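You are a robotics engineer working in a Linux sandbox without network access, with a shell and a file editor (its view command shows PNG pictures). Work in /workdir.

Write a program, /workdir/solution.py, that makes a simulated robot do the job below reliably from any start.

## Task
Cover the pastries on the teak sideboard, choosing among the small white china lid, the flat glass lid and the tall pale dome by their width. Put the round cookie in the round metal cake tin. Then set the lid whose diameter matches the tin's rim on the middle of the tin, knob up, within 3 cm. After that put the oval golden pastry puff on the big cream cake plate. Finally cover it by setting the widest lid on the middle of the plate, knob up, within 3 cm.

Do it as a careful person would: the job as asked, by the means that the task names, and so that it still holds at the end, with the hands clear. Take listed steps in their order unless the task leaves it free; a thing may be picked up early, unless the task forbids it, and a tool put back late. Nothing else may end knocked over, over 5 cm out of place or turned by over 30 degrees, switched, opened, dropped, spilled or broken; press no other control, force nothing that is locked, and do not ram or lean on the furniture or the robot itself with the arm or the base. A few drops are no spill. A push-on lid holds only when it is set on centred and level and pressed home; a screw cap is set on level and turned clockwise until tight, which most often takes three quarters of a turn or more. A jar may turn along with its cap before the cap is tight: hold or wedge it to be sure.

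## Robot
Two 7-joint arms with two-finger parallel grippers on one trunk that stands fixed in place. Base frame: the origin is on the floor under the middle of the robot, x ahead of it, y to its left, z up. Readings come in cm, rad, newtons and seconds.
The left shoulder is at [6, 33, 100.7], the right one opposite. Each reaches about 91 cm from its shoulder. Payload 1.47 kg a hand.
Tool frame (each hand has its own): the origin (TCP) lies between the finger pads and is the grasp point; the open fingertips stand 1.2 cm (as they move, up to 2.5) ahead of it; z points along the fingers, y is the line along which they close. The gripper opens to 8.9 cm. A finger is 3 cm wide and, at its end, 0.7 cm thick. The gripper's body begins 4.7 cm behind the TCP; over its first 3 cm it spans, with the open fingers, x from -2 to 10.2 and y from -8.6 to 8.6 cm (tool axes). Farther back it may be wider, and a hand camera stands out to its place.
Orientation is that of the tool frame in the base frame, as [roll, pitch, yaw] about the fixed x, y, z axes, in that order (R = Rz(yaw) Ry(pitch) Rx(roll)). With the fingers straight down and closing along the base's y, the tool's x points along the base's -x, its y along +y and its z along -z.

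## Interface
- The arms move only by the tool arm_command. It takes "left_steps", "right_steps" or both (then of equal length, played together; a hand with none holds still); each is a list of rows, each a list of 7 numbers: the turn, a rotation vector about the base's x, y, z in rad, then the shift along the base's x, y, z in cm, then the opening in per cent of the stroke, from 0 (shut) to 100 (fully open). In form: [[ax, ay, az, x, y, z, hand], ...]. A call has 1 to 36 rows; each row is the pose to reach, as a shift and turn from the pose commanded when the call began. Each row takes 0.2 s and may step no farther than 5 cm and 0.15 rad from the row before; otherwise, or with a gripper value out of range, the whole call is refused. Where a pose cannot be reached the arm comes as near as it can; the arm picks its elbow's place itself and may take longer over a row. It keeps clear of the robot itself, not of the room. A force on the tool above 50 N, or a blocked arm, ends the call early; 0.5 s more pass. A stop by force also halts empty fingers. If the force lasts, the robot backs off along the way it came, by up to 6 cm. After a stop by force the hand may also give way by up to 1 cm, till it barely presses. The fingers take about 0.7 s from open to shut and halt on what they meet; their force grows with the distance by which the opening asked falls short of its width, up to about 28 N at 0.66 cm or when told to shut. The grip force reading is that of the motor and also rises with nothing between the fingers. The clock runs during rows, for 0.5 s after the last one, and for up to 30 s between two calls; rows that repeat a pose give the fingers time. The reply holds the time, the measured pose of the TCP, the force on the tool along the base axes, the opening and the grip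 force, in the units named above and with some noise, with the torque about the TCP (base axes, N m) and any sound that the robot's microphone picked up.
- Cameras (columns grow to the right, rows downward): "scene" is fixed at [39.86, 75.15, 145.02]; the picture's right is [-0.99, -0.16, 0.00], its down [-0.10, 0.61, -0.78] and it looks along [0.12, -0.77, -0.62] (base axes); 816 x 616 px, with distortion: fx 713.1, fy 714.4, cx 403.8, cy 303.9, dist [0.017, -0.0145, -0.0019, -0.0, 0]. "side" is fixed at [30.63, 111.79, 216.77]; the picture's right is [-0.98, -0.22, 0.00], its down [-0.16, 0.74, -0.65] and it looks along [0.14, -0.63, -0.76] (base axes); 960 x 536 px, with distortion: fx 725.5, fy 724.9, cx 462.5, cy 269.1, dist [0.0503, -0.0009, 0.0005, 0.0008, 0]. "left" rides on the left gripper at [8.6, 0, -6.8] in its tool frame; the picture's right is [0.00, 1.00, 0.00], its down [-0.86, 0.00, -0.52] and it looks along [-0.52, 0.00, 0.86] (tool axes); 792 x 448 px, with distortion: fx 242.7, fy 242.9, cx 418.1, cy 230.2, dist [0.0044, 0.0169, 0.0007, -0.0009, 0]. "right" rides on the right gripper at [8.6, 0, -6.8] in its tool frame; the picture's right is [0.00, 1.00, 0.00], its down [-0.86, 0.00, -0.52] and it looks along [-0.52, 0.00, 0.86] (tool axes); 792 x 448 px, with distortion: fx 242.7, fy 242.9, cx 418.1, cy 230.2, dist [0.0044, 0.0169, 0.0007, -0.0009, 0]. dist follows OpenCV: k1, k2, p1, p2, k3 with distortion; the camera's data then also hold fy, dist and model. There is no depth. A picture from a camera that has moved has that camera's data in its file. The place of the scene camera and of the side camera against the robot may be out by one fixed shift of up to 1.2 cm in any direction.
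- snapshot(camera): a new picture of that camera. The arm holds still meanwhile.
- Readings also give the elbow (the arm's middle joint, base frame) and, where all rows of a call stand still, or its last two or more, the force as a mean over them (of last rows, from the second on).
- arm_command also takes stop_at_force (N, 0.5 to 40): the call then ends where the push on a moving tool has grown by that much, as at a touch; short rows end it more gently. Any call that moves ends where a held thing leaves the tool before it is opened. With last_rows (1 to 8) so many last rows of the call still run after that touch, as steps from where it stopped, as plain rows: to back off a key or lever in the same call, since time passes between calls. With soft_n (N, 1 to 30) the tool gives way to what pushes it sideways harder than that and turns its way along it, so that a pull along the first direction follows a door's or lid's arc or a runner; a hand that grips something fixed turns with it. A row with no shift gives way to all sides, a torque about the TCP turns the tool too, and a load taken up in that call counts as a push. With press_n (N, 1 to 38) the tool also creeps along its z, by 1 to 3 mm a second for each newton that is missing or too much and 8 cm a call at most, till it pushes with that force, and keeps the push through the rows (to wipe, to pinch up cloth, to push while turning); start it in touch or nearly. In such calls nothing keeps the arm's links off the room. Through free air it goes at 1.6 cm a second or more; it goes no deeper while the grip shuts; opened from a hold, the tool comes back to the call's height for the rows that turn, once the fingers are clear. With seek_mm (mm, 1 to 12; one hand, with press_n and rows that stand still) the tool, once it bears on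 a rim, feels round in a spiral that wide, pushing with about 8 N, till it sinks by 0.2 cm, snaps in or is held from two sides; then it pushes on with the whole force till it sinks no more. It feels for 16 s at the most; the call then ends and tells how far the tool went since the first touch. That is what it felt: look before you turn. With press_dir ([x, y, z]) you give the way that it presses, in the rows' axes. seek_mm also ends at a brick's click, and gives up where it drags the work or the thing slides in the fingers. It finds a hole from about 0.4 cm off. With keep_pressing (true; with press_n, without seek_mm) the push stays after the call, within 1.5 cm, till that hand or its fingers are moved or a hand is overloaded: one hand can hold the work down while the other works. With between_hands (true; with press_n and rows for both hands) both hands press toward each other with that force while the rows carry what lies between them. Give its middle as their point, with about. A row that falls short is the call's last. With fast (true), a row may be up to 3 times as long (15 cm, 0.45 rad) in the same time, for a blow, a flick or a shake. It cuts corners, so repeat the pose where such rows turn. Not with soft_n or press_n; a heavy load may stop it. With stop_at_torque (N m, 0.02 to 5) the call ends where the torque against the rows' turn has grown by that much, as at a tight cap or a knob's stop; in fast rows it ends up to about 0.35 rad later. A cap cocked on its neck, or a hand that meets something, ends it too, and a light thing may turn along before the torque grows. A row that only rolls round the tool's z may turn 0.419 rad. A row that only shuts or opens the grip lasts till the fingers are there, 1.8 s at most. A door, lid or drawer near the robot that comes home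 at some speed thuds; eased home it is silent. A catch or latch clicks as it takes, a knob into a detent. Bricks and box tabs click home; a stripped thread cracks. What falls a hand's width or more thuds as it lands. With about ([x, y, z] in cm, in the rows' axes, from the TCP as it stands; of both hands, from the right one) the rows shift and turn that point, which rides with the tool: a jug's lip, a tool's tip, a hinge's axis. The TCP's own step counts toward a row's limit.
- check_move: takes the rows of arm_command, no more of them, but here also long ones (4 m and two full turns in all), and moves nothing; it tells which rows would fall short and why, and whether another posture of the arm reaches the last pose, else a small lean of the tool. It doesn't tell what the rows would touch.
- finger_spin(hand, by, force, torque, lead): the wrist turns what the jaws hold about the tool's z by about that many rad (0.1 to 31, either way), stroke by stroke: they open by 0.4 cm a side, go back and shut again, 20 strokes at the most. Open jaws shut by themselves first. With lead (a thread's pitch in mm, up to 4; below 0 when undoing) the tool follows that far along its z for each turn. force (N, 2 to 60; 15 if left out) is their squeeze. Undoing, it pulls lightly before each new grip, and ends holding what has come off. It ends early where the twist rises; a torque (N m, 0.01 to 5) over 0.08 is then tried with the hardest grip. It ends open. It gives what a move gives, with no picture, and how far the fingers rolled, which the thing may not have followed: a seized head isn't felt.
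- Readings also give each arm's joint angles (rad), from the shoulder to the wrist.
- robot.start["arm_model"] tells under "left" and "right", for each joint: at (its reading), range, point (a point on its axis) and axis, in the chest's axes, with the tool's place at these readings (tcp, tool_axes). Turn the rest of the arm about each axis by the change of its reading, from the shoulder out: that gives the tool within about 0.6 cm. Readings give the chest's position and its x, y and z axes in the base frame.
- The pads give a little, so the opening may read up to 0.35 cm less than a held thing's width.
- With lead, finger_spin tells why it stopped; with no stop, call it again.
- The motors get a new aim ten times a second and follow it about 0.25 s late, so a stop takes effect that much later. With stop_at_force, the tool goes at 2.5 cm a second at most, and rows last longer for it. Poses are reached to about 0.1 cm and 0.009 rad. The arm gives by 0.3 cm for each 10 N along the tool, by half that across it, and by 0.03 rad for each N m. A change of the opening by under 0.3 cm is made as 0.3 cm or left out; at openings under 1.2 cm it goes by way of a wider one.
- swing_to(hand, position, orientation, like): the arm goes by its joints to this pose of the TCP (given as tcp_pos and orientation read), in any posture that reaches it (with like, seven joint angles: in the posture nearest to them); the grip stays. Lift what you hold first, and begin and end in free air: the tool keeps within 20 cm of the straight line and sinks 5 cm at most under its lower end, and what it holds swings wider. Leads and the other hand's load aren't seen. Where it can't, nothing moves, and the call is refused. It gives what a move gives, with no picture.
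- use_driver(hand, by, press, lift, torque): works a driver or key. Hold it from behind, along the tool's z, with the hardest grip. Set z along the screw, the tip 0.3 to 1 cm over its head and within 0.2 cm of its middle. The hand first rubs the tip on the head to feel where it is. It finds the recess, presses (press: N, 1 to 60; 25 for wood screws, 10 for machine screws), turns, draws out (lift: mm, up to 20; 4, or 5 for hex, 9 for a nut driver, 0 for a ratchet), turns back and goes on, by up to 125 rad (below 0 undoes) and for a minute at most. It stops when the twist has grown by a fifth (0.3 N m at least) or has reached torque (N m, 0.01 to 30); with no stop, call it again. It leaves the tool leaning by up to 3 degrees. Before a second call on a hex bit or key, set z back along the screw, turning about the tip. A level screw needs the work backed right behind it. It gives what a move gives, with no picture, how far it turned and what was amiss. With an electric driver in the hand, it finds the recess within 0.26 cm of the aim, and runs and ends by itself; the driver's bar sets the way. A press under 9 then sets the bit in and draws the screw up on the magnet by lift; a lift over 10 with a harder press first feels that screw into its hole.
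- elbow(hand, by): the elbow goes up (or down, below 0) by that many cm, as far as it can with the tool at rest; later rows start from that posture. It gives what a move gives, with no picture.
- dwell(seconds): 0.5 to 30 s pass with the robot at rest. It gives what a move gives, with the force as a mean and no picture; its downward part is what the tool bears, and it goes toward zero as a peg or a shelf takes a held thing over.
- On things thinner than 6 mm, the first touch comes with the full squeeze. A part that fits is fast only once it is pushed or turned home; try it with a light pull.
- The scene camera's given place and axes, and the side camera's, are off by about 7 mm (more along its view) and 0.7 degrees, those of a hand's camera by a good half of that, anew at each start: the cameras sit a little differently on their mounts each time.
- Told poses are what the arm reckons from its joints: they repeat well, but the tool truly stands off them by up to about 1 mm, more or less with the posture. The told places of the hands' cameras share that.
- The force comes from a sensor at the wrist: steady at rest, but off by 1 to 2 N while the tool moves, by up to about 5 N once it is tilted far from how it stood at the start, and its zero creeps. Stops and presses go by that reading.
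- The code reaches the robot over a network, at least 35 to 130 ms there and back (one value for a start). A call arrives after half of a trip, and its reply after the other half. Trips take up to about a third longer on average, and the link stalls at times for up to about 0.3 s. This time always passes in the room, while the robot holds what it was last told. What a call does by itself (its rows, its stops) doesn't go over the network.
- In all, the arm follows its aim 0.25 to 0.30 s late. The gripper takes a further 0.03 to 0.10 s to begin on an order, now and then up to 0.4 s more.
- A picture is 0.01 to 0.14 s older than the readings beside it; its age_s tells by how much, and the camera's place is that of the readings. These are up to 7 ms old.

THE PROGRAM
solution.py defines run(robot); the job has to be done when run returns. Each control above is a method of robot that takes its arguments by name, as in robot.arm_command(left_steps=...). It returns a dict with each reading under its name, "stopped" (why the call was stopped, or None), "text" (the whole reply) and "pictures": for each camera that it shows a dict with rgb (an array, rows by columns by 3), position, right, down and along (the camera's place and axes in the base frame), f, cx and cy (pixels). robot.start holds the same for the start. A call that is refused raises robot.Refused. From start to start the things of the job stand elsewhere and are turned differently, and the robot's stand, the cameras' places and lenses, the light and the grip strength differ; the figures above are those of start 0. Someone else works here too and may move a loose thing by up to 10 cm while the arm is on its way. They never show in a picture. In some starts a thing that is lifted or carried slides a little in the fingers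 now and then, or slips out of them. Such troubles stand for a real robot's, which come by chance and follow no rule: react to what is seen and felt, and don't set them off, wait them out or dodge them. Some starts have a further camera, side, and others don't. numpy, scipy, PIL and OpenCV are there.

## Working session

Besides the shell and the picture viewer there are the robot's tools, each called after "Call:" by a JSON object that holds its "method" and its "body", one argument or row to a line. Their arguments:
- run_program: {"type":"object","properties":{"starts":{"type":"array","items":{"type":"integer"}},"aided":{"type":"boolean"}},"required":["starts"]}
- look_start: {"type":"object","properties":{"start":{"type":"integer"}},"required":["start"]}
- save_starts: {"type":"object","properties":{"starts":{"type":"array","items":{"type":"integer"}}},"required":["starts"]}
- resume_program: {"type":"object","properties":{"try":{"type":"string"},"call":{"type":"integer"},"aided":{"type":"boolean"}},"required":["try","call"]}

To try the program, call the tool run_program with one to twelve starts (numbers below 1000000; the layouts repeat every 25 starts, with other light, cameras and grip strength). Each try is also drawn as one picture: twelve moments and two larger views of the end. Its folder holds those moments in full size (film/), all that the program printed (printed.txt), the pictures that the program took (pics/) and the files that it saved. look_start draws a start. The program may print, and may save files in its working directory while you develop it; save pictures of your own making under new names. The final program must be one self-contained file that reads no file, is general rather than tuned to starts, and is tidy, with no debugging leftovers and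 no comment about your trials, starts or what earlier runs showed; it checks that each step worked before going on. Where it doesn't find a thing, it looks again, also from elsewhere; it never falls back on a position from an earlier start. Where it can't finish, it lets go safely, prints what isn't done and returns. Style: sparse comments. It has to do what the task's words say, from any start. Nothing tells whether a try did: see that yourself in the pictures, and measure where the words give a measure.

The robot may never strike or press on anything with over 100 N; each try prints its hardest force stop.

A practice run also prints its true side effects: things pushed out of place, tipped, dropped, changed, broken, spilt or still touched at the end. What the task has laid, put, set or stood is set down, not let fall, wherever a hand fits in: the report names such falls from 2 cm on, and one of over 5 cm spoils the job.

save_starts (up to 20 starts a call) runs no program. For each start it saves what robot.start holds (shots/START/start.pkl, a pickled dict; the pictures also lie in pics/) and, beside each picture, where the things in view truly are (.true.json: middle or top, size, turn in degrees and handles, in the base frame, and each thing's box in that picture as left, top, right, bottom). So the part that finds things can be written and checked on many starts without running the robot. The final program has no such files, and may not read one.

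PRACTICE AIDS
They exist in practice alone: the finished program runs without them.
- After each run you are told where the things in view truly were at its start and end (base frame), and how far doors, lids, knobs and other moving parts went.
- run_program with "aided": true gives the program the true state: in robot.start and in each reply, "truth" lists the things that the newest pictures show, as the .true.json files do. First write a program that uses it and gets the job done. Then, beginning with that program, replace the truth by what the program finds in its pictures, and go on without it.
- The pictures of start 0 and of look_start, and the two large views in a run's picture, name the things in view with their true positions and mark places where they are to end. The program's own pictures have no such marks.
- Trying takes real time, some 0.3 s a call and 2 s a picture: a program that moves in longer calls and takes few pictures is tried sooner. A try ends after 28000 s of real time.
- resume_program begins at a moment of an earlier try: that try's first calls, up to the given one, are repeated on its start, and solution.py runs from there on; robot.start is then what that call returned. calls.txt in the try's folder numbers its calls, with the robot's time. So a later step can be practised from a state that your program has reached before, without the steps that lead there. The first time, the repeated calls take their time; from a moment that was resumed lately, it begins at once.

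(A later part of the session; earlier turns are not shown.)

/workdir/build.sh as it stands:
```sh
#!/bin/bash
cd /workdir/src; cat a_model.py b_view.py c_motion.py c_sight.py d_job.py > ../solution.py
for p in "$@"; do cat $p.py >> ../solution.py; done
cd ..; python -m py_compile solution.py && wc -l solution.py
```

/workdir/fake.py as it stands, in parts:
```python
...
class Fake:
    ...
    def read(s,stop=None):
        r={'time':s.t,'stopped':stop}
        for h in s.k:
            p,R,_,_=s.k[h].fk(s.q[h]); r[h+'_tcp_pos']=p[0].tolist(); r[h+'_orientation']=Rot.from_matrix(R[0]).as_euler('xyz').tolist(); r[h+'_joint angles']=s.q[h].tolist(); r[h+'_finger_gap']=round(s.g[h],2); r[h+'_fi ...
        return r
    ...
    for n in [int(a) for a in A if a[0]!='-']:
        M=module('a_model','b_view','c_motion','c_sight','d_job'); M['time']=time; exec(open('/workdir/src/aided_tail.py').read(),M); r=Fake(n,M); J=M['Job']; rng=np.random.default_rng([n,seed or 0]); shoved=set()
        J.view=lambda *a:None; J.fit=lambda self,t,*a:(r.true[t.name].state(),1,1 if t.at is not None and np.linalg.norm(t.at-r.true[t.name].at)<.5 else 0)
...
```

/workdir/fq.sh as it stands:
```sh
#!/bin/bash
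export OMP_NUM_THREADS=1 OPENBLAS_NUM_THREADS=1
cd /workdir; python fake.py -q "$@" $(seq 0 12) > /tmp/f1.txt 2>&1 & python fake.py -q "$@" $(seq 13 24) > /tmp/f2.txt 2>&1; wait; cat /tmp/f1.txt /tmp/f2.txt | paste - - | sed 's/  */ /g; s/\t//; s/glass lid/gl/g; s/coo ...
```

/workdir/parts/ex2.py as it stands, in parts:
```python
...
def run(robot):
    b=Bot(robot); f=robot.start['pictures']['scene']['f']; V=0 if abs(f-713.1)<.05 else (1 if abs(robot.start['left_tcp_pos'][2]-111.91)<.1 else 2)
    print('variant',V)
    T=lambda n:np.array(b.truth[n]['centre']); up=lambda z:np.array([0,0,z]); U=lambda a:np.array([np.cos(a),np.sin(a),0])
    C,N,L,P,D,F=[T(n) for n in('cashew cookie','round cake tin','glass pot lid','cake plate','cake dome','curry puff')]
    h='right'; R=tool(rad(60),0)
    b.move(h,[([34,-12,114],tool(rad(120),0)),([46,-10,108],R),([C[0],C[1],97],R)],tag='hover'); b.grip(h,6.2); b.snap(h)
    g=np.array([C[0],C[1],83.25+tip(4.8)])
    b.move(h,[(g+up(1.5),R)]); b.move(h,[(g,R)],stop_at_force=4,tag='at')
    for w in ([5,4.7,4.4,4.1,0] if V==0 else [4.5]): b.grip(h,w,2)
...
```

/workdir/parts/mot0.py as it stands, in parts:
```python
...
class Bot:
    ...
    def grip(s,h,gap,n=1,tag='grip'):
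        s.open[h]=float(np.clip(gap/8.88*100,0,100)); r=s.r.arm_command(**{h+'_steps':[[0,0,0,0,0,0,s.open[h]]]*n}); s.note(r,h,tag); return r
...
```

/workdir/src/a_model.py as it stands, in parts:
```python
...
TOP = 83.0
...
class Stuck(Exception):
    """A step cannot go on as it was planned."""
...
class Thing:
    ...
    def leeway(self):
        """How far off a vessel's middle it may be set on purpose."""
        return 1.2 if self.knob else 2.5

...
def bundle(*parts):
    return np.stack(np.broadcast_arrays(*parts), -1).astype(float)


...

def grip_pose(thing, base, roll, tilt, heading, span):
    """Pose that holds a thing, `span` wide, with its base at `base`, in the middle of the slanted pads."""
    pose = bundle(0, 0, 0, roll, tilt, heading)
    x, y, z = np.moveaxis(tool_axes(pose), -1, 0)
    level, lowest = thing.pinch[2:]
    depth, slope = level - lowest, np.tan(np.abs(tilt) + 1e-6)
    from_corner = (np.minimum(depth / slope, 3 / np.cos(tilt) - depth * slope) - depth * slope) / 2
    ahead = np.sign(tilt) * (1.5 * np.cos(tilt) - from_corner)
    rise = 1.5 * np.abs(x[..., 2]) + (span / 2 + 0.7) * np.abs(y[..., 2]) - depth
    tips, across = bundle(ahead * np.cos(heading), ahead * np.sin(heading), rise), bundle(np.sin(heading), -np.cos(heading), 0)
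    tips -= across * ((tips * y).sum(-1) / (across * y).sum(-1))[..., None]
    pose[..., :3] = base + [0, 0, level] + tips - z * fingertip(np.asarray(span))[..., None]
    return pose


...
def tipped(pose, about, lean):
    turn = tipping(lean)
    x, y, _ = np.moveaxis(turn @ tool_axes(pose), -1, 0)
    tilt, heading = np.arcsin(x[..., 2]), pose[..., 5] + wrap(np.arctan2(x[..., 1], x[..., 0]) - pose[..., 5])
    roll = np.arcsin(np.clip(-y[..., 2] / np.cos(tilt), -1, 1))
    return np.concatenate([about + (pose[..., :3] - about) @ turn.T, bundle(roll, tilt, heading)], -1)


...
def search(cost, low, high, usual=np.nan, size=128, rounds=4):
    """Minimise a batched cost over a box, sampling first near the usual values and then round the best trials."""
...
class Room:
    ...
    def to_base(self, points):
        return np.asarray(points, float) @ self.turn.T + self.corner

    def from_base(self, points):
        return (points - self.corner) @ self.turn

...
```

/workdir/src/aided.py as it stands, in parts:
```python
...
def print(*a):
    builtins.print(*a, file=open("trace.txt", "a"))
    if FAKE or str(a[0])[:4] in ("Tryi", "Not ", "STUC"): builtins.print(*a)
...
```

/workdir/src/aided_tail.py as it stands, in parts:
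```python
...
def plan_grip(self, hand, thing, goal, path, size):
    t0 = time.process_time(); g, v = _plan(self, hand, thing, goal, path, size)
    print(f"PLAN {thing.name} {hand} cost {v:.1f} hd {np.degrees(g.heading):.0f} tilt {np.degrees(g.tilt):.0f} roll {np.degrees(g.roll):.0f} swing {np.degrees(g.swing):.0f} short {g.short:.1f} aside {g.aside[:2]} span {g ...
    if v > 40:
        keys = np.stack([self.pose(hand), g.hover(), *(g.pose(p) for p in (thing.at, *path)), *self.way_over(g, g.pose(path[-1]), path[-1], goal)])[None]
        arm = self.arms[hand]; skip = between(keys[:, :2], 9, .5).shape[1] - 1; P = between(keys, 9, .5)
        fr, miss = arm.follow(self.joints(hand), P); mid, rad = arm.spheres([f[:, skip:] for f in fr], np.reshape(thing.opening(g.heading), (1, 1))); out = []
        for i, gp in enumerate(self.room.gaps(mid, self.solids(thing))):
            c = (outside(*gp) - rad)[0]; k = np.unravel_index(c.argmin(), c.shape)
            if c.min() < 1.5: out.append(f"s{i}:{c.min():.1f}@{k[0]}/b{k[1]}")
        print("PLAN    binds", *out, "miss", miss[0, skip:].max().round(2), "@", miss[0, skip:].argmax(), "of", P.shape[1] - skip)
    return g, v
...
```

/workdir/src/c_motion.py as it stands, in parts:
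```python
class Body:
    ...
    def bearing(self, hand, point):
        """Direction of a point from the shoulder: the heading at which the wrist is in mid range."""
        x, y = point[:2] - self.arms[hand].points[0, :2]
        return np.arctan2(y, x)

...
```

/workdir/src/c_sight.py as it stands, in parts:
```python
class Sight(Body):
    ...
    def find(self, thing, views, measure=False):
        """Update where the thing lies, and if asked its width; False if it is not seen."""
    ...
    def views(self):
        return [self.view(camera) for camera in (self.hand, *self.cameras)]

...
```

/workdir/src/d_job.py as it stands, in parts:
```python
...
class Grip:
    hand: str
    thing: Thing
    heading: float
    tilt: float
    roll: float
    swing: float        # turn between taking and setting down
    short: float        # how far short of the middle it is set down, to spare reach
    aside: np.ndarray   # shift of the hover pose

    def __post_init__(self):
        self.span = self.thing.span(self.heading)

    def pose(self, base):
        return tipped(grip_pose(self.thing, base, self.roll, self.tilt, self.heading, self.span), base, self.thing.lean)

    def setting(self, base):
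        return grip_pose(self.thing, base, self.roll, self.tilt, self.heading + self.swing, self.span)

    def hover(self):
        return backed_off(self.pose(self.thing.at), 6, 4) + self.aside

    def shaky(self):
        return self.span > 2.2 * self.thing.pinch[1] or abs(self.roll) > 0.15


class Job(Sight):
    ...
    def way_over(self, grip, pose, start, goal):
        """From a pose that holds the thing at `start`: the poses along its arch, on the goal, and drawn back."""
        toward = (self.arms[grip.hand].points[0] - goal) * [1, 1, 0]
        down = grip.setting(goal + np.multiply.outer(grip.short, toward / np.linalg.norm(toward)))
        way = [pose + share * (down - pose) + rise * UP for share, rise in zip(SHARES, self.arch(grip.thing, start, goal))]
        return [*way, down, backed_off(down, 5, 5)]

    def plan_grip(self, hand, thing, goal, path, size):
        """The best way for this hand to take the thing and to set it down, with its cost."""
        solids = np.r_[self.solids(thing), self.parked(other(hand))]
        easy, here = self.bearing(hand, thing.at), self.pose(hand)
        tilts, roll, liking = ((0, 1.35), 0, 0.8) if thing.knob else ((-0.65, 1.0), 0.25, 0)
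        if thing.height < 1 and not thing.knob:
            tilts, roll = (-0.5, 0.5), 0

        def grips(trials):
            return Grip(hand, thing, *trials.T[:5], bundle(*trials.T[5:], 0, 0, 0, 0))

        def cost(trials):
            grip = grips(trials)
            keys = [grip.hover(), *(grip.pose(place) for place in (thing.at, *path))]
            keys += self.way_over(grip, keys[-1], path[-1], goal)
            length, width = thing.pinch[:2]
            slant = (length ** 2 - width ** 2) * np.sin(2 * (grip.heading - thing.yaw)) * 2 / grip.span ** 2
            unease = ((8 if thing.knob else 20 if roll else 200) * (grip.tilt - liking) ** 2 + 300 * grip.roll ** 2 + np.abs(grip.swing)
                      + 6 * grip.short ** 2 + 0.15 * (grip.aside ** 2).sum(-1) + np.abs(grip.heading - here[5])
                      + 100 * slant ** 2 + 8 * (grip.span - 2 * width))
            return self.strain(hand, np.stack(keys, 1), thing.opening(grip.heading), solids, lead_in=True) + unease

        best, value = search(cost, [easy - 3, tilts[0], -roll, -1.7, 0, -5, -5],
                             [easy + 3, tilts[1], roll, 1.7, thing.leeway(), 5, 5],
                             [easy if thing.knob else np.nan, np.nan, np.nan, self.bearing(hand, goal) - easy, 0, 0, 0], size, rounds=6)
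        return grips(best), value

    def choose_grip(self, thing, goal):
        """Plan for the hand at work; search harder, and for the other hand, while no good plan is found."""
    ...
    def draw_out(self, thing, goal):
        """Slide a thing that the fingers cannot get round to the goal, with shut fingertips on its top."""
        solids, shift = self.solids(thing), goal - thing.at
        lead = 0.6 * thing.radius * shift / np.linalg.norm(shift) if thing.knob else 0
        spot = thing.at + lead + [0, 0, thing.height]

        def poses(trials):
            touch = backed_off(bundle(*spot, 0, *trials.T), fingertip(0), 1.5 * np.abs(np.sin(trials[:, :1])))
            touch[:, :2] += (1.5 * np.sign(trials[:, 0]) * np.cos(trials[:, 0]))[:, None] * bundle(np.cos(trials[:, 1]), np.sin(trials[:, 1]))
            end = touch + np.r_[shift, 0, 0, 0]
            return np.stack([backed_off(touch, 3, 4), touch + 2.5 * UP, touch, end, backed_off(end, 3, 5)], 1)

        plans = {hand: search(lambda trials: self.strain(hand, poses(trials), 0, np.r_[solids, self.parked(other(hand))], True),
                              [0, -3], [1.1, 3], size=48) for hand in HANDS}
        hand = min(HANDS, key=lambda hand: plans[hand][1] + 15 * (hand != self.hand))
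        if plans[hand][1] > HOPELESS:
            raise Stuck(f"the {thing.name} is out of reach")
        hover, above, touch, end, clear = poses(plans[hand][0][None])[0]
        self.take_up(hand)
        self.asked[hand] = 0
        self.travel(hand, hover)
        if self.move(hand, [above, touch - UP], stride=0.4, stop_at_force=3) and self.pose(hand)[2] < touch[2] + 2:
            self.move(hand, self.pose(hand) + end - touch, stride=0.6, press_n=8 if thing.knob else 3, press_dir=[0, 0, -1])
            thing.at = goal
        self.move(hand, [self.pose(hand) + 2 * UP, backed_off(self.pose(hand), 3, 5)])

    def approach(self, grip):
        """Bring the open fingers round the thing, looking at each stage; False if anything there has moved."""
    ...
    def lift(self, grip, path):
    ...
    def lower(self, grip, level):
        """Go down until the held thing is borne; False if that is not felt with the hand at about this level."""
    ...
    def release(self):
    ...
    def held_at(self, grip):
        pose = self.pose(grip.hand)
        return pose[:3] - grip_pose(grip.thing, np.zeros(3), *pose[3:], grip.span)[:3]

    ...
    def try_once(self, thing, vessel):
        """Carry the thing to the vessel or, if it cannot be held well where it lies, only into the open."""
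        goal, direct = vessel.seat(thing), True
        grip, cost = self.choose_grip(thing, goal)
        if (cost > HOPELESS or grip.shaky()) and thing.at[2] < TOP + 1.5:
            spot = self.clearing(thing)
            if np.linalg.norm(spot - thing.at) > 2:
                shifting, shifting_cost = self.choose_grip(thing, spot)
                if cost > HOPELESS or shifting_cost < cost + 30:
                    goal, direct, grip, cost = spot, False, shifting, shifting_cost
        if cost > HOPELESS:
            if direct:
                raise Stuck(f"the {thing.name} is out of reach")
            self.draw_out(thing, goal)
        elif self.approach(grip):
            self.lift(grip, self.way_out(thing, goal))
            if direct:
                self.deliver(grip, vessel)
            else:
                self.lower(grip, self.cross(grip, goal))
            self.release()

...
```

```bash
cd /workdir && cat sub.py && python - <<'EOF'
import re
def sub(f, a, b):
    s = open(f).read(); assert s.count(a) == 1, (s.count(a), a); open(f, 'w').write(s.replace(a, b))
A, D = 'src/a_model.py', 'src/d_job.py'
sub(A, '''def grip_pose(thing, base, roll, tilt, heading, span):
    """Pose that holds a thing, `span` wide, with its base at `base`, in the middle of the slanted pads."""''',
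'''def grip_pose(thing, base, roll, tilt, heading, span, shy):
    """Pose that holds a thing, `span` wide, with its base at `base`: in the middle of the slanted pads or, if shy, at their tips."""''')
sub(A, '''    from_corner = (np.minimum(depth / slope, 3 / np.cos(tilt) - depth * slope) - depth * slope) / 2
''', '''    half = np.minimum(depth / slope + depth * slope, 3 / np.cos(tilt)) / 2
    from_corner = half - depth * slope + shy * (half - 0.45)
''')
sub(D, '''    roll: float
    swing''', '''    roll: float
    shy: float          # from 0 for a deep grip to 1 for the very fingertips
    swing''')
sub(D, '''        return tipped(grip_pose(self.thing, base, self.roll, self.tilt, self.heading, self.span), base, self.thing.lean)''',
 '''        return tipped(self.level(base, self.heading), base, self.thing.lean)''')
sub(D, '''    def setting(self, base):
        return grip_pose(self.thing, base, self.roll, self.tilt, self.heading + self.swing, self.span)
''', '''    def level(self, base, heading):
        return grip_pose(self.thing, base, self.roll, self.tilt, heading, self.span, self.shy)
''')
sub(D, '''or abs(self.roll) > 0.15''', '''or abs(self.roll) > 0.15 or self.shy > 0.4''')
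sub(D, '''        down = grip.setting(goal + np.multiply.outer(grip.short, toward / np.linalg.norm(toward)))''',
'''        down = grip.level(goal + np.multiply.outer(grip.short, toward / np.linalg.norm(toward)), grip.heading + grip.swing)''')
sub(D, '''            return Grip(hand, thing, *trials.T[:5], bundle(*trials.T[5:], 0, 0, 0, 0))''',
'''            return Grip(hand, thing, *trials.T[:6], bundle(*trials.T[6:], 0, 0, 0, 0))''')
sub(D, '''+ 100 * slant ** 2 + 8 * (grip.span - 2 * width))''', '''+ 100 * slant ** 2 + 8 * (grip.span - 2 * width) + 20 * grip.shy)''')
sub(D, '''        best, value = search(cost, [easy - 3, tilts[0], -roll, -1.7, 0, -5, -5],
                             [easy + 3, tilts[1], roll, 1.7, thing.leeway(), 5, 5],
                             [easy if thing.knob else np.nan, np.nan, np.nan, self.bearing(hand, goal) - easy, 0, 0, 0], size, rounds=6)''',
'''        best, value = search(cost, [easy - 3, tilts[0], -roll, 0, -1.7, 0, -5, -5],
                             [easy + 3, tilts[1], roll, bool(thing.knob), 1.7, thing.leeway(), 5, 5],
                             [easy if thing.knob else np.nan, np.nan, np.nan, 0, self.bearing(hand, goal) - easy, 0, 0, 0], size, rounds=6)''')
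sub(D, '''*pose[3:], grip.span)[:3]''', '''*pose[3:], grip.span, grip.shy)[:3]''')
sub(D, '''        """Slide a thing that the fingers cannot get round to the goal, with shut fingertips on its top."""
        solids, shift = self.solids(thing), goal - thing.at
        lead = 0.6 * thing.radius * shift / np.linalg.norm(shift) if thing.knob else 0
        spot = thing.at + lead + [0, 0, thing.height]
''', '''        """Slide a pastry that the fingers cannot get round to the goal, with shut fingertips on its top."""
        solids, shift, spot = self.solids(thing), goal - thing.at, thing.at + [0, 0, thing.height]
''')
sub(D, '''press_n=8 if thing.knob else 3,''', '''press_n=3,''')
sub(D, '''            if direct:
                raise Stuck(f"the {thing.name} is out of reach")''', '''            if direct or thing.knob:
                raise Stuck(f"the {thing.name} is out of reach")''')
sub('src/aided_tail.py', "short {g.short:.1f}", "shy {g.shy:.1f} short {g.short:.1f}")
EOF
grep -n "grip_pose\|setting" src/*.py | cut -c1-150; (time ./fq.sh -m 1) 2>&1 | cut -c1-330
```

```text
def sub(p,*pairs):
    s=open(p).read()
    for a,b in pairs:
        assert s.count(a)==1,(s.count(a),a); s=s.replace(a,b)
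    open(p,'w').write(s)
src/a_model.py:142:def grip_pose(thing, base, roll, tilt, heading, span, shy):
src/d_job.py:11:    swing: float        # turn between taking and setting down
src/d_job.py:22:        return grip_pose(self.thing, base, self.roll, self.tilt, heading, self.span, self.shy)
src/d_job.py:246:        """Carry the held thing to just over the goal, turning as suits best now; gives the height for setting it down."""
src/d_job.py:290:        return pose[:3] - grip_pose(grip.thing, np.zeros(3), *pose[3:], grip.span, grip.shy)[:3]
== 0 t=114 cpu=7 furn 2.0 2 b26 puff t77 held thing 0.3 dome arm 10.8 brink 8.3 puff ck l11 | ck l24 | gl l12 | gl l1 | puff l15 | puff l24 | dome l2 | dome l0 |
== 1 t=115 cpu=6 furn 0.8 2 b5 - t0 thing 1.1 tin arm 7.0 brink 5.4 ck ck l25 | ck l10 | gl l11 | gl l2 | puff l14 | puff l24 | dome l2 | dome l0 |
== 2 t=144 cpu=17 furn 1.1 0 b10 gl t52 thing -0.1 tin arm 12.5 brink 6.9 puff ck l17 | ck l69 | gl r29 | gl r15 | puff l34! | CLEAR puff 7 | puff l34! | puff l44! | CLEAR puff 5 | puff r25 | puff r20 | dome r3 | dome r1 |
== 3 t=133 cpu=8 furn 2.0 2 b9 puff t86 thing 0.7 dome arm 12.7 brink 6.8 puff ck l11 | ck l21 | gl l13 | gl l1 | puff l23 | puff l28! | CLEAR puff 8 | puff l34! | puff l7 | dome l2 | dome l0 |
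== 4 t=133 cpu=9 furn -0.4 2 b8 - t0 thing 0.8 gl arm 10.4 brink 5.2 ck ck l16 | ck l12 | gl l11 | gl l11 | puff l12 | puff l41! | CLEAR puff 6 | puff l40! | puff l13 | dome l2 | dome l0 |
== 5 t=108 cpu=9 furn 1.3 0 b0 gl t43 held thing 1.1 dome arm 16.0 brink 3.5 ck ck l12 | ck l10 | gl l11 | gl l6 | puff l35! | CLEAR puff 7 | puff l32! | puff l15 | dome l1 | dome l0 |
== 6 t=108 cpu=6 furn 1.8 0 b0 gl t49 held thing 0.0 dome arm 13.6 brink 10.3 ck ck l18 | ck l39 | gl l12 | gl l4 | puff l14 | puff l11 | dome l1 | dome l0 |
== 7 t=118 cpu=9 furn 0.2 1 b15 puff t77 thing 0.7 dome arm 6.5 brink 6.1 ck ck l12 | ck l11 | gl l11 | gl l4 | puff l32! | CLEAR puff 6 | puff l28! | puff l49 | dome l1 | dome l0 |
== 8 t=134 cpu=17 furn -0.0 1 b15 puff t71 thing -0.3 dome arm 4.8 brink 6.9 puff ck l11 | ck l59 | gl l9 | gl l5 | puff l34! | CLEAR puff 8 | puff l31! | puff l103! | CLEAR puff 12 | puff l115! | puff l8 | dome l1 | dome l0 |
== 9 t=126 cpu=10 furn 0.0 3 b5 - t0 thing 0.0 dome arm 7.1 brink 5.8 ck ck l20 | ck l19 | gl l11 | gl l5 | puff l24 | puff l44! | CLEAR puff 9 | puff l44! | puff l8 | dome l1 | dome l0 |
== 10 t=109 cpu=20 furn 0.6 0 b20 gl t45 thing 1.0 tin arm 24.1 brink 6.9 puff ck r67 | ck r58 | gl r29! | CLEAR gl 4 | gl r20 | gl r12 | puff r74! | CLEAR puff 7 | puff r97! | puff r43! | CLEAR puff 0 | dome r1 | dome r1 |
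== 11 t=114 cpu=8 furn -0.1 0 b0 gl t48 held thing 1.1 tin arm 14.4 brink 4.3 ck ck l34 | ck l12 | gl l10 | gl l14 | puff l37! | CLEAR puff 6 | puff l38! | puff l12 | dome l2 | dome l0 |
== 12 t=135 cpu=14 furn -0.3 0 b0 gl t55 held thing 0.4 tin arm 11.6 brink 8.6 puff ck l42 | ck l79 | gl l13 | gl l50! | CLEAR gl 7 | gl l52! | gl l1 | puff l10 | puff l19 | dome l1 | dome l0 |
== 13 t=108 cpu=6 furn 1.4 0 b0 gl t45 thing 1.1 tin arm 10.0 brink 4.9 ck ck l19 | ck l11 | gl l11 | gl l6 | puff l15 | puff l16 | dome l0 | dome l0 |
== 14 t=142 cpu=10 furn -0.1 2 b5 - t0 thing 0.6 tin arm 5.3 brink 6.9 puff ck l11 | ck l30 | gl l13 | gl l1 | puff l16 | puff l51! | CLEAR puff 6 | puff l47! | puff l10 | dome l1 | dome l0 |
== 15 t=148 cpu=8 furn -0.2 0 b10 gl t47 held thing 1.1 tin arm 7.6 brink 6.1 ck ck l36 | ck l11 | gl l11 | gl l33! | CLEAR gl 5 | gl l33! | gl l0 | puff l19 | puff l22! | CLEAR puff 5 | puff l19! | puff l9 | dome l3 | dome l0 |
== 16 t=108 cpu=6 furn 1.8 0 b0 gl t47 held thing 1.1 tin arm 11.9 brink 6.5 ck ck l27 | ck l10 | gl l11 | gl l4 | puff l16 | puff l23 | dome l2 | dome l0 |
== 17 t=135 cpu=12 furn 0.1 1 b15 puff t73 thing 0.8 dome arm 7.5 brink 7.1 puff ck l11 | ck l21 | gl l12 | gl l2 | puff l36! | CLEAR puff 7 | puff l39! | puff l58! | CLEAR puff 10 | puff l62! | puff l10 | dome l1 | dome l0 |
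== 18 t=144 cpu=21 furn -0.3 0 b10 gl t48 held thing -0.0 tin arm 15.4 brink 7.0 puff ck l11 | ck l39 | gl l12 | gl l41! | CLEAR gl 6 | gl l45! | gl l1 | puff l55! | CLEAR puff 7 | puff l68! | puff l55! | CLEAR puff 4 | puff l52! | puff l44! | CLEAR puff 0 | dome l3 | dome l0 |
== 19 t=132 cpu=16 furn -0.7 0 b10 gl t44 held thing -0.0 dome arm 19.5 brink 4.6 puff ck l37 | ck l85 | gl l33 | gl l135! | CLEAR gl 5 | gl l143! | gl l1 | puff l22 | puff l9 | dome r7 | dome r3 |
== 20 t=130 cpu=13 furn 1.1 1 b1 puff t70 thing 0.0 dome arm 6.0 brink 3.3 ck ck l28 | ck l11 | gl l11 | gl l4 | puff l16 | puff l62! | CLEAR puff 10 | puff l66! | puff l7 | dome l2 | dome l0 |
== 21 t=105 cpu=7 furn 1.3 2 b5 - t0 thing 1.1 tin arm 5.2 brink 4.9 ck ck l39 | ck l10 | gl l11 | gl l5 | puff l32 | puff l16 | dome l0 | dome l0 |
== 22 t=115 cpu=10 furn 1.2 0 b0 gl t46 thing 1.1 tin arm 14.2 brink 6.0 ck ck l11 | ck l13 | gl l11 | gl l7 | puff l40! | CLEAR puff 9 | puff l44! | puff l18 | dome l1 | dome l0 |
== 23 t=148 cpu=18 furn -0.6 2 b9 - t0 thing 1.1 tin arm 16.4 brink 6.8 puff ck l11 | ck l15 | gl l10 | gl l35! | CLEAR gl 6 | gl l38! | gl l1 | puff l56! | CLEAR puff 8 | puff l57! | puff l49! | CLEAR puff 6 | puff l48! | puff l10 | dome l1 | dome l0 |
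== 24 t=124 cpu=8 furn 2.9 0 b20 gl t45 thing 1.0 gl arm 9.8 brink 3.7 ck ck l26 | ck l11 | gl l11 | gl l1 | puff l9 | puff l31! | CLEAR puff 3 | puff l30! | puff l9 | dome l0 | dome l0 |

real	2m24.114s
user	4m33.242s
sys	0m3.275s
```

```bash
cd /workdir && cat > src/exp5.py <<'EOF'


# development only: set the glass lid deep against the blind first
_survey = Job.survey
def survey(self):
    _survey(self)
    lid = self.things[5]
    k = int(abs(self.robot.start["left_tcp_pos"][0]) * 100) % 3
    goal = self.room.to_base([[36.0, 36.3, 36.2][k], [31.7, 35.5, 38][k], TOP])
    grip, cost = self.choose_grip(lid, lid.at + [0, 0, 0.01])
    grip.shy, grip.tilt = 1.0, max(grip.tilt, 1.0)
    grip.heading = self.room.heading + np.clip(grip.heading - self.room.heading, -0.4, 0.4)
    if self.approach(grip):
        self.lift(grip, [lid.at + [0, 0, 1.5], goal + [0, 0, 1.0]])
        self.lower(grip, grip.pose(goal)[2]); self.release()
    self.find(lid, self.views()); print("DRAWN", self.room.from_base(lid.at), TRUTH[TRUE[lid.name]]["centre"])
Job.survey = survey
_run2 = run
def run(robot):
    global NO_SIDE
    NO_SIDE = int(abs(robot.start["left_tcp_pos"][0]) * 100) % 2
    print("DRAWN no side:", NO_SIDE)
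    _run2(robot)
EOF
./build.sh dev aided_tail exp5
```

```text
1235 solution.py
```

Call:
{"method": "run_program", "body": {
  "starts": [0,3,13],
  "aided": true
}}

```text
start 0: the program ran to its end; ended at 173 s after 128 calls; force stops 0; side effects: none; picture: runs/024_start0/film.png
truly, at the start (base frame, cm): cashew cookie middle [53.1, -13.7, 83.4], turned 81.0 degrees; round cake tin middle [59.0, 0.0, 86.0], turned -90.0 degrees; glass pot lid middle [79.0, 1.0, 85.2], turned -90.0 degrees; curry puff middle [50.3, -23.5, 84.3], turned -128.0 degrees; cake plate middle [63.0, 25.0, 83.9], turned -90.0 degrees; cake dome middle [72.7, -19.0, 89.5], turned -90.0 degrees; big black oven door middle [48.0, -57.4, 103.1], turned to 0.0 degrees (shut 0.0, open 88.0)
truly, at the end (base frame, cm): cashew cookie middle [58.7, 0.0, 83.7], turned 83.0 degrees; round cake tin middle [59.2, -0.1, 86.0], turned -90.0 degrees; glass pot lid middle [58.8, 0.0, 91.2], turned -90.0 degrees; cake plate middle [63.0, 25.0, 83.9], turned -90.0 degrees; cake dome middle [62.7, 24.9, 90.5], turned -92.0 degrees; big black oven door middle [48.0, -57.4, 103.1], turned to 0.0 degrees (shut 0.0, open 88.0); pink towel middle [56.4, -61.0, 117.3], its own corners [[45.9, -28.8, 103.7], [47.0, -95.9, 104.9], [77.2, -93.2, 113.3], [77.1, -29.3, 113.0]], 69% lying open; back blind slat middle [87.0, 2.2, 145.5], turned to 0.0 degrees (shut -2.0, open 70.0); back blind slat middle [87.0, 9.9, 145.5], turned to 0.0 degrees (shut -2.0, open 70.0)
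truly, parts that move: big black oven door turns from 0 (shut) to 88 (open) degrees: 0 at the start, 0 to 0 on the way, 0 at the end; back blind slat turns from -2 (shut) to 70 (open) degrees: 0 at the start, 0 to 0 on the way, 0 at the end; back blind slat turns from -2 (shut) to 70 (open) degrees: 0 at the start, 0 to 0 on the way, 0 at the end; teak sideboard eighth door turns from 0 (shut) to 100 (open) degrees: 0 at the start, 0 to 0 on the way, 0 at the end; back blind slat turns from -2 (shut) to 70 (open) degrees: 0 at the start, 0 to 0 on the way, 0 at the end; back blind slat turns from -2 (shut) to 70 (open) degrees: 0 at the start, 0 to 0 on the way, 0 at the end; back blind slat turns from -2 (shut) to 70 (open) degrees: 0 at the start, 0 to 0 on the way, 0 at the end
DRAWN no side: 0
DRAWN [33.51 31.22 83.  ] [79.0, 1.0, 85.2]

start 3: the program ran to its end; ended at 38 s after 21 calls; force stops 0; side effects: none; picture: runs/024_start3/film.png
truly, at the start (base frame, cm): cashew cookie middle [51.7, -8.1, 83.4], turned 16.0 degrees; round cake tin middle [60.0, 6.2, 86.0], turned -180.0 degrees; glass pot lid middle [79.0, 6.0, 85.2], turned -90.0 degrees; curry puff middle [49.7, -19.7, 84.3], turned 43.0 degrees; cake plate middle [63.0, 30.0, 83.9], turned -90.0 degrees; cake dome middle [72.7, -14.0, 89.5], turned -90.0 degrees; big black oven door middle [48.0, -52.3, 103.1], turned to 0.0 degrees (shut 0.0, open 88.0); china mug lid middle [52.0, 47.0, 84.5], turned -90.0 degrees
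truly, at the end (base frame, cm): cashew cookie middle [51.7, -8.1, 83.4], turned 16.0 degrees; round cake tin middle [59.7, 5.9, 86.0], turned 179.0 degrees; glass pot lid middle [79.2, 7.1, 85.2], turned -89.0 degrees; curry puff middle [49.7, -19.7, 84.3], turned 43.0 degrees; cake plate middle [63.0, 30.0, 83.9], turned -90.0 degrees; cake dome middle [72.7, -14.0, 89.5], turned -90.0 degrees; big black oven door middle [48.0, -52.3, 103.1], turned to 0.0 degrees (shut 0.0, open 88.0); pink towel middle [56.4, -56.0, 117.3], its own corners [[46.3, -24.0, 103.6], [47.1, -90.9, 104.9], [77.2, -88.2, 113.3], [77.1, -24.3, 113.0]], 69% lying open; drinking glass middle [75.0, 47.0, 88.8], turned -90.0 degrees
truly, parts that move: big black oven door turns from 0 (shut) to 88 (open) degrees: 0 at the start, 0 to 0 on the way, 0 at the end; back blind slat turns from -2 (shut) to 70 (open) degrees: 0 at the start, 0 to 0 on the way, 0 at the end; back blind slat turns from -2 (shut) to 70 (open) degrees: 0 at the start, 0 to 0 on the way, 0 at the end; back blind slat turns from -2 (shut) to 70 (open) degrees: 0 at the start, 0 to 0 on the way, 0 at the end
DRAWN no side: 1
Stopped: the arm fell short. Not done: cookie into the tin; matching lid on the tin; puff onto the plate; widest lid on the plate.

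start 13: the program ran to its end; ended at 210 s after 138 calls; force stops 0; side effects: none; picture: runs/024_start13/film.png
truly, at the start (base frame, cm): cashew cookie middle [50.6, -20.6, 83.4], turned -103.0 degrees; round cake tin middle [54.0, -5.0, 86.0], turned -90.0 degrees; glass pot lid middle [74.0, -4.0, 85.2], turned -90.0 degrees; curry puff middle [46.6, -29.3, 84.3], turned 108.0 degrees; cake plate middle [58.0, 20.0, 83.9], turned -90.0 degrees; cake dome middle [67.7, -24.0, 89.5], turned -90.0 degrees; china mug lid middle [47.0, 37.0, 84.5], turned -90.0 degrees; drinking glass middle [56.0, 45.0, 88.8], turned -90.0 degrees
truly, at the end (base frame, cm): cashew cookie middle [54.1, -5.0, 83.7], turned -98.0 degrees; round cake tin middle [54.0, -5.0, 86.0], turned -90.0 degrees; glass pot lid middle [54.1, -4.9, 91.2], turned -84.0 degrees; curry puff middle [58.3, 19.8, 85.1], turned 105.0 degrees; cake plate middle [58.0, 20.0, 83.9], turned -90.0 degrees; cake dome middle [58.0, 20.0, 90.5], turned -69.0 degrees; china mug lid middle [47.0, 37.0, 84.5], turned -90.0 degrees; drinking glass middle [56.0, 45.0, 88.8], turned -90.0 degrees; back blind slat middle [82.0, -2.8, 145.5], turned to 0.0 degrees (shut -2.0, open 70.0); back blind slat middle [82.0, 4.9, 145.5], turned to 0.0 degrees (shut -2.0, open 70.0)
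truly, parts that move: big black oven door turns from 0 (shut) to 88 (open) degrees: 0 at the start, 0 to 0 on the way, 0 at the end; teak sideboard eighth door turns from 0 (shut) to 100 (open) degrees: 0 at the start, 0 to 0 on the way, 0 at the end; back blind slat turns from -2 (shut) to 70 (open) degrees: 0 at the start, 0 to 0 on the way, 0 at the end; back blind slat turns from -2 (shut) to 70 (open) degrees: 0 at the start, 0 to 0 on the way, 0 at the end; back blind slat turns from -2 (shut) to 70 (open) degrees: 0 at the start, 0 to 0 on the way, 0 at the end; back blind slat turns from -2 (shut) to 70 (open) degrees: 0 at the start, 0 to 0 on the way, 0 at the end
DRAWN no side: 1
DRAWN [33.31 31.7  83.  ] [74.0, -4.0, 85.2]
Trying again: the dome is out of reach
SEEK dome
Trying again: the dome slipped out
```

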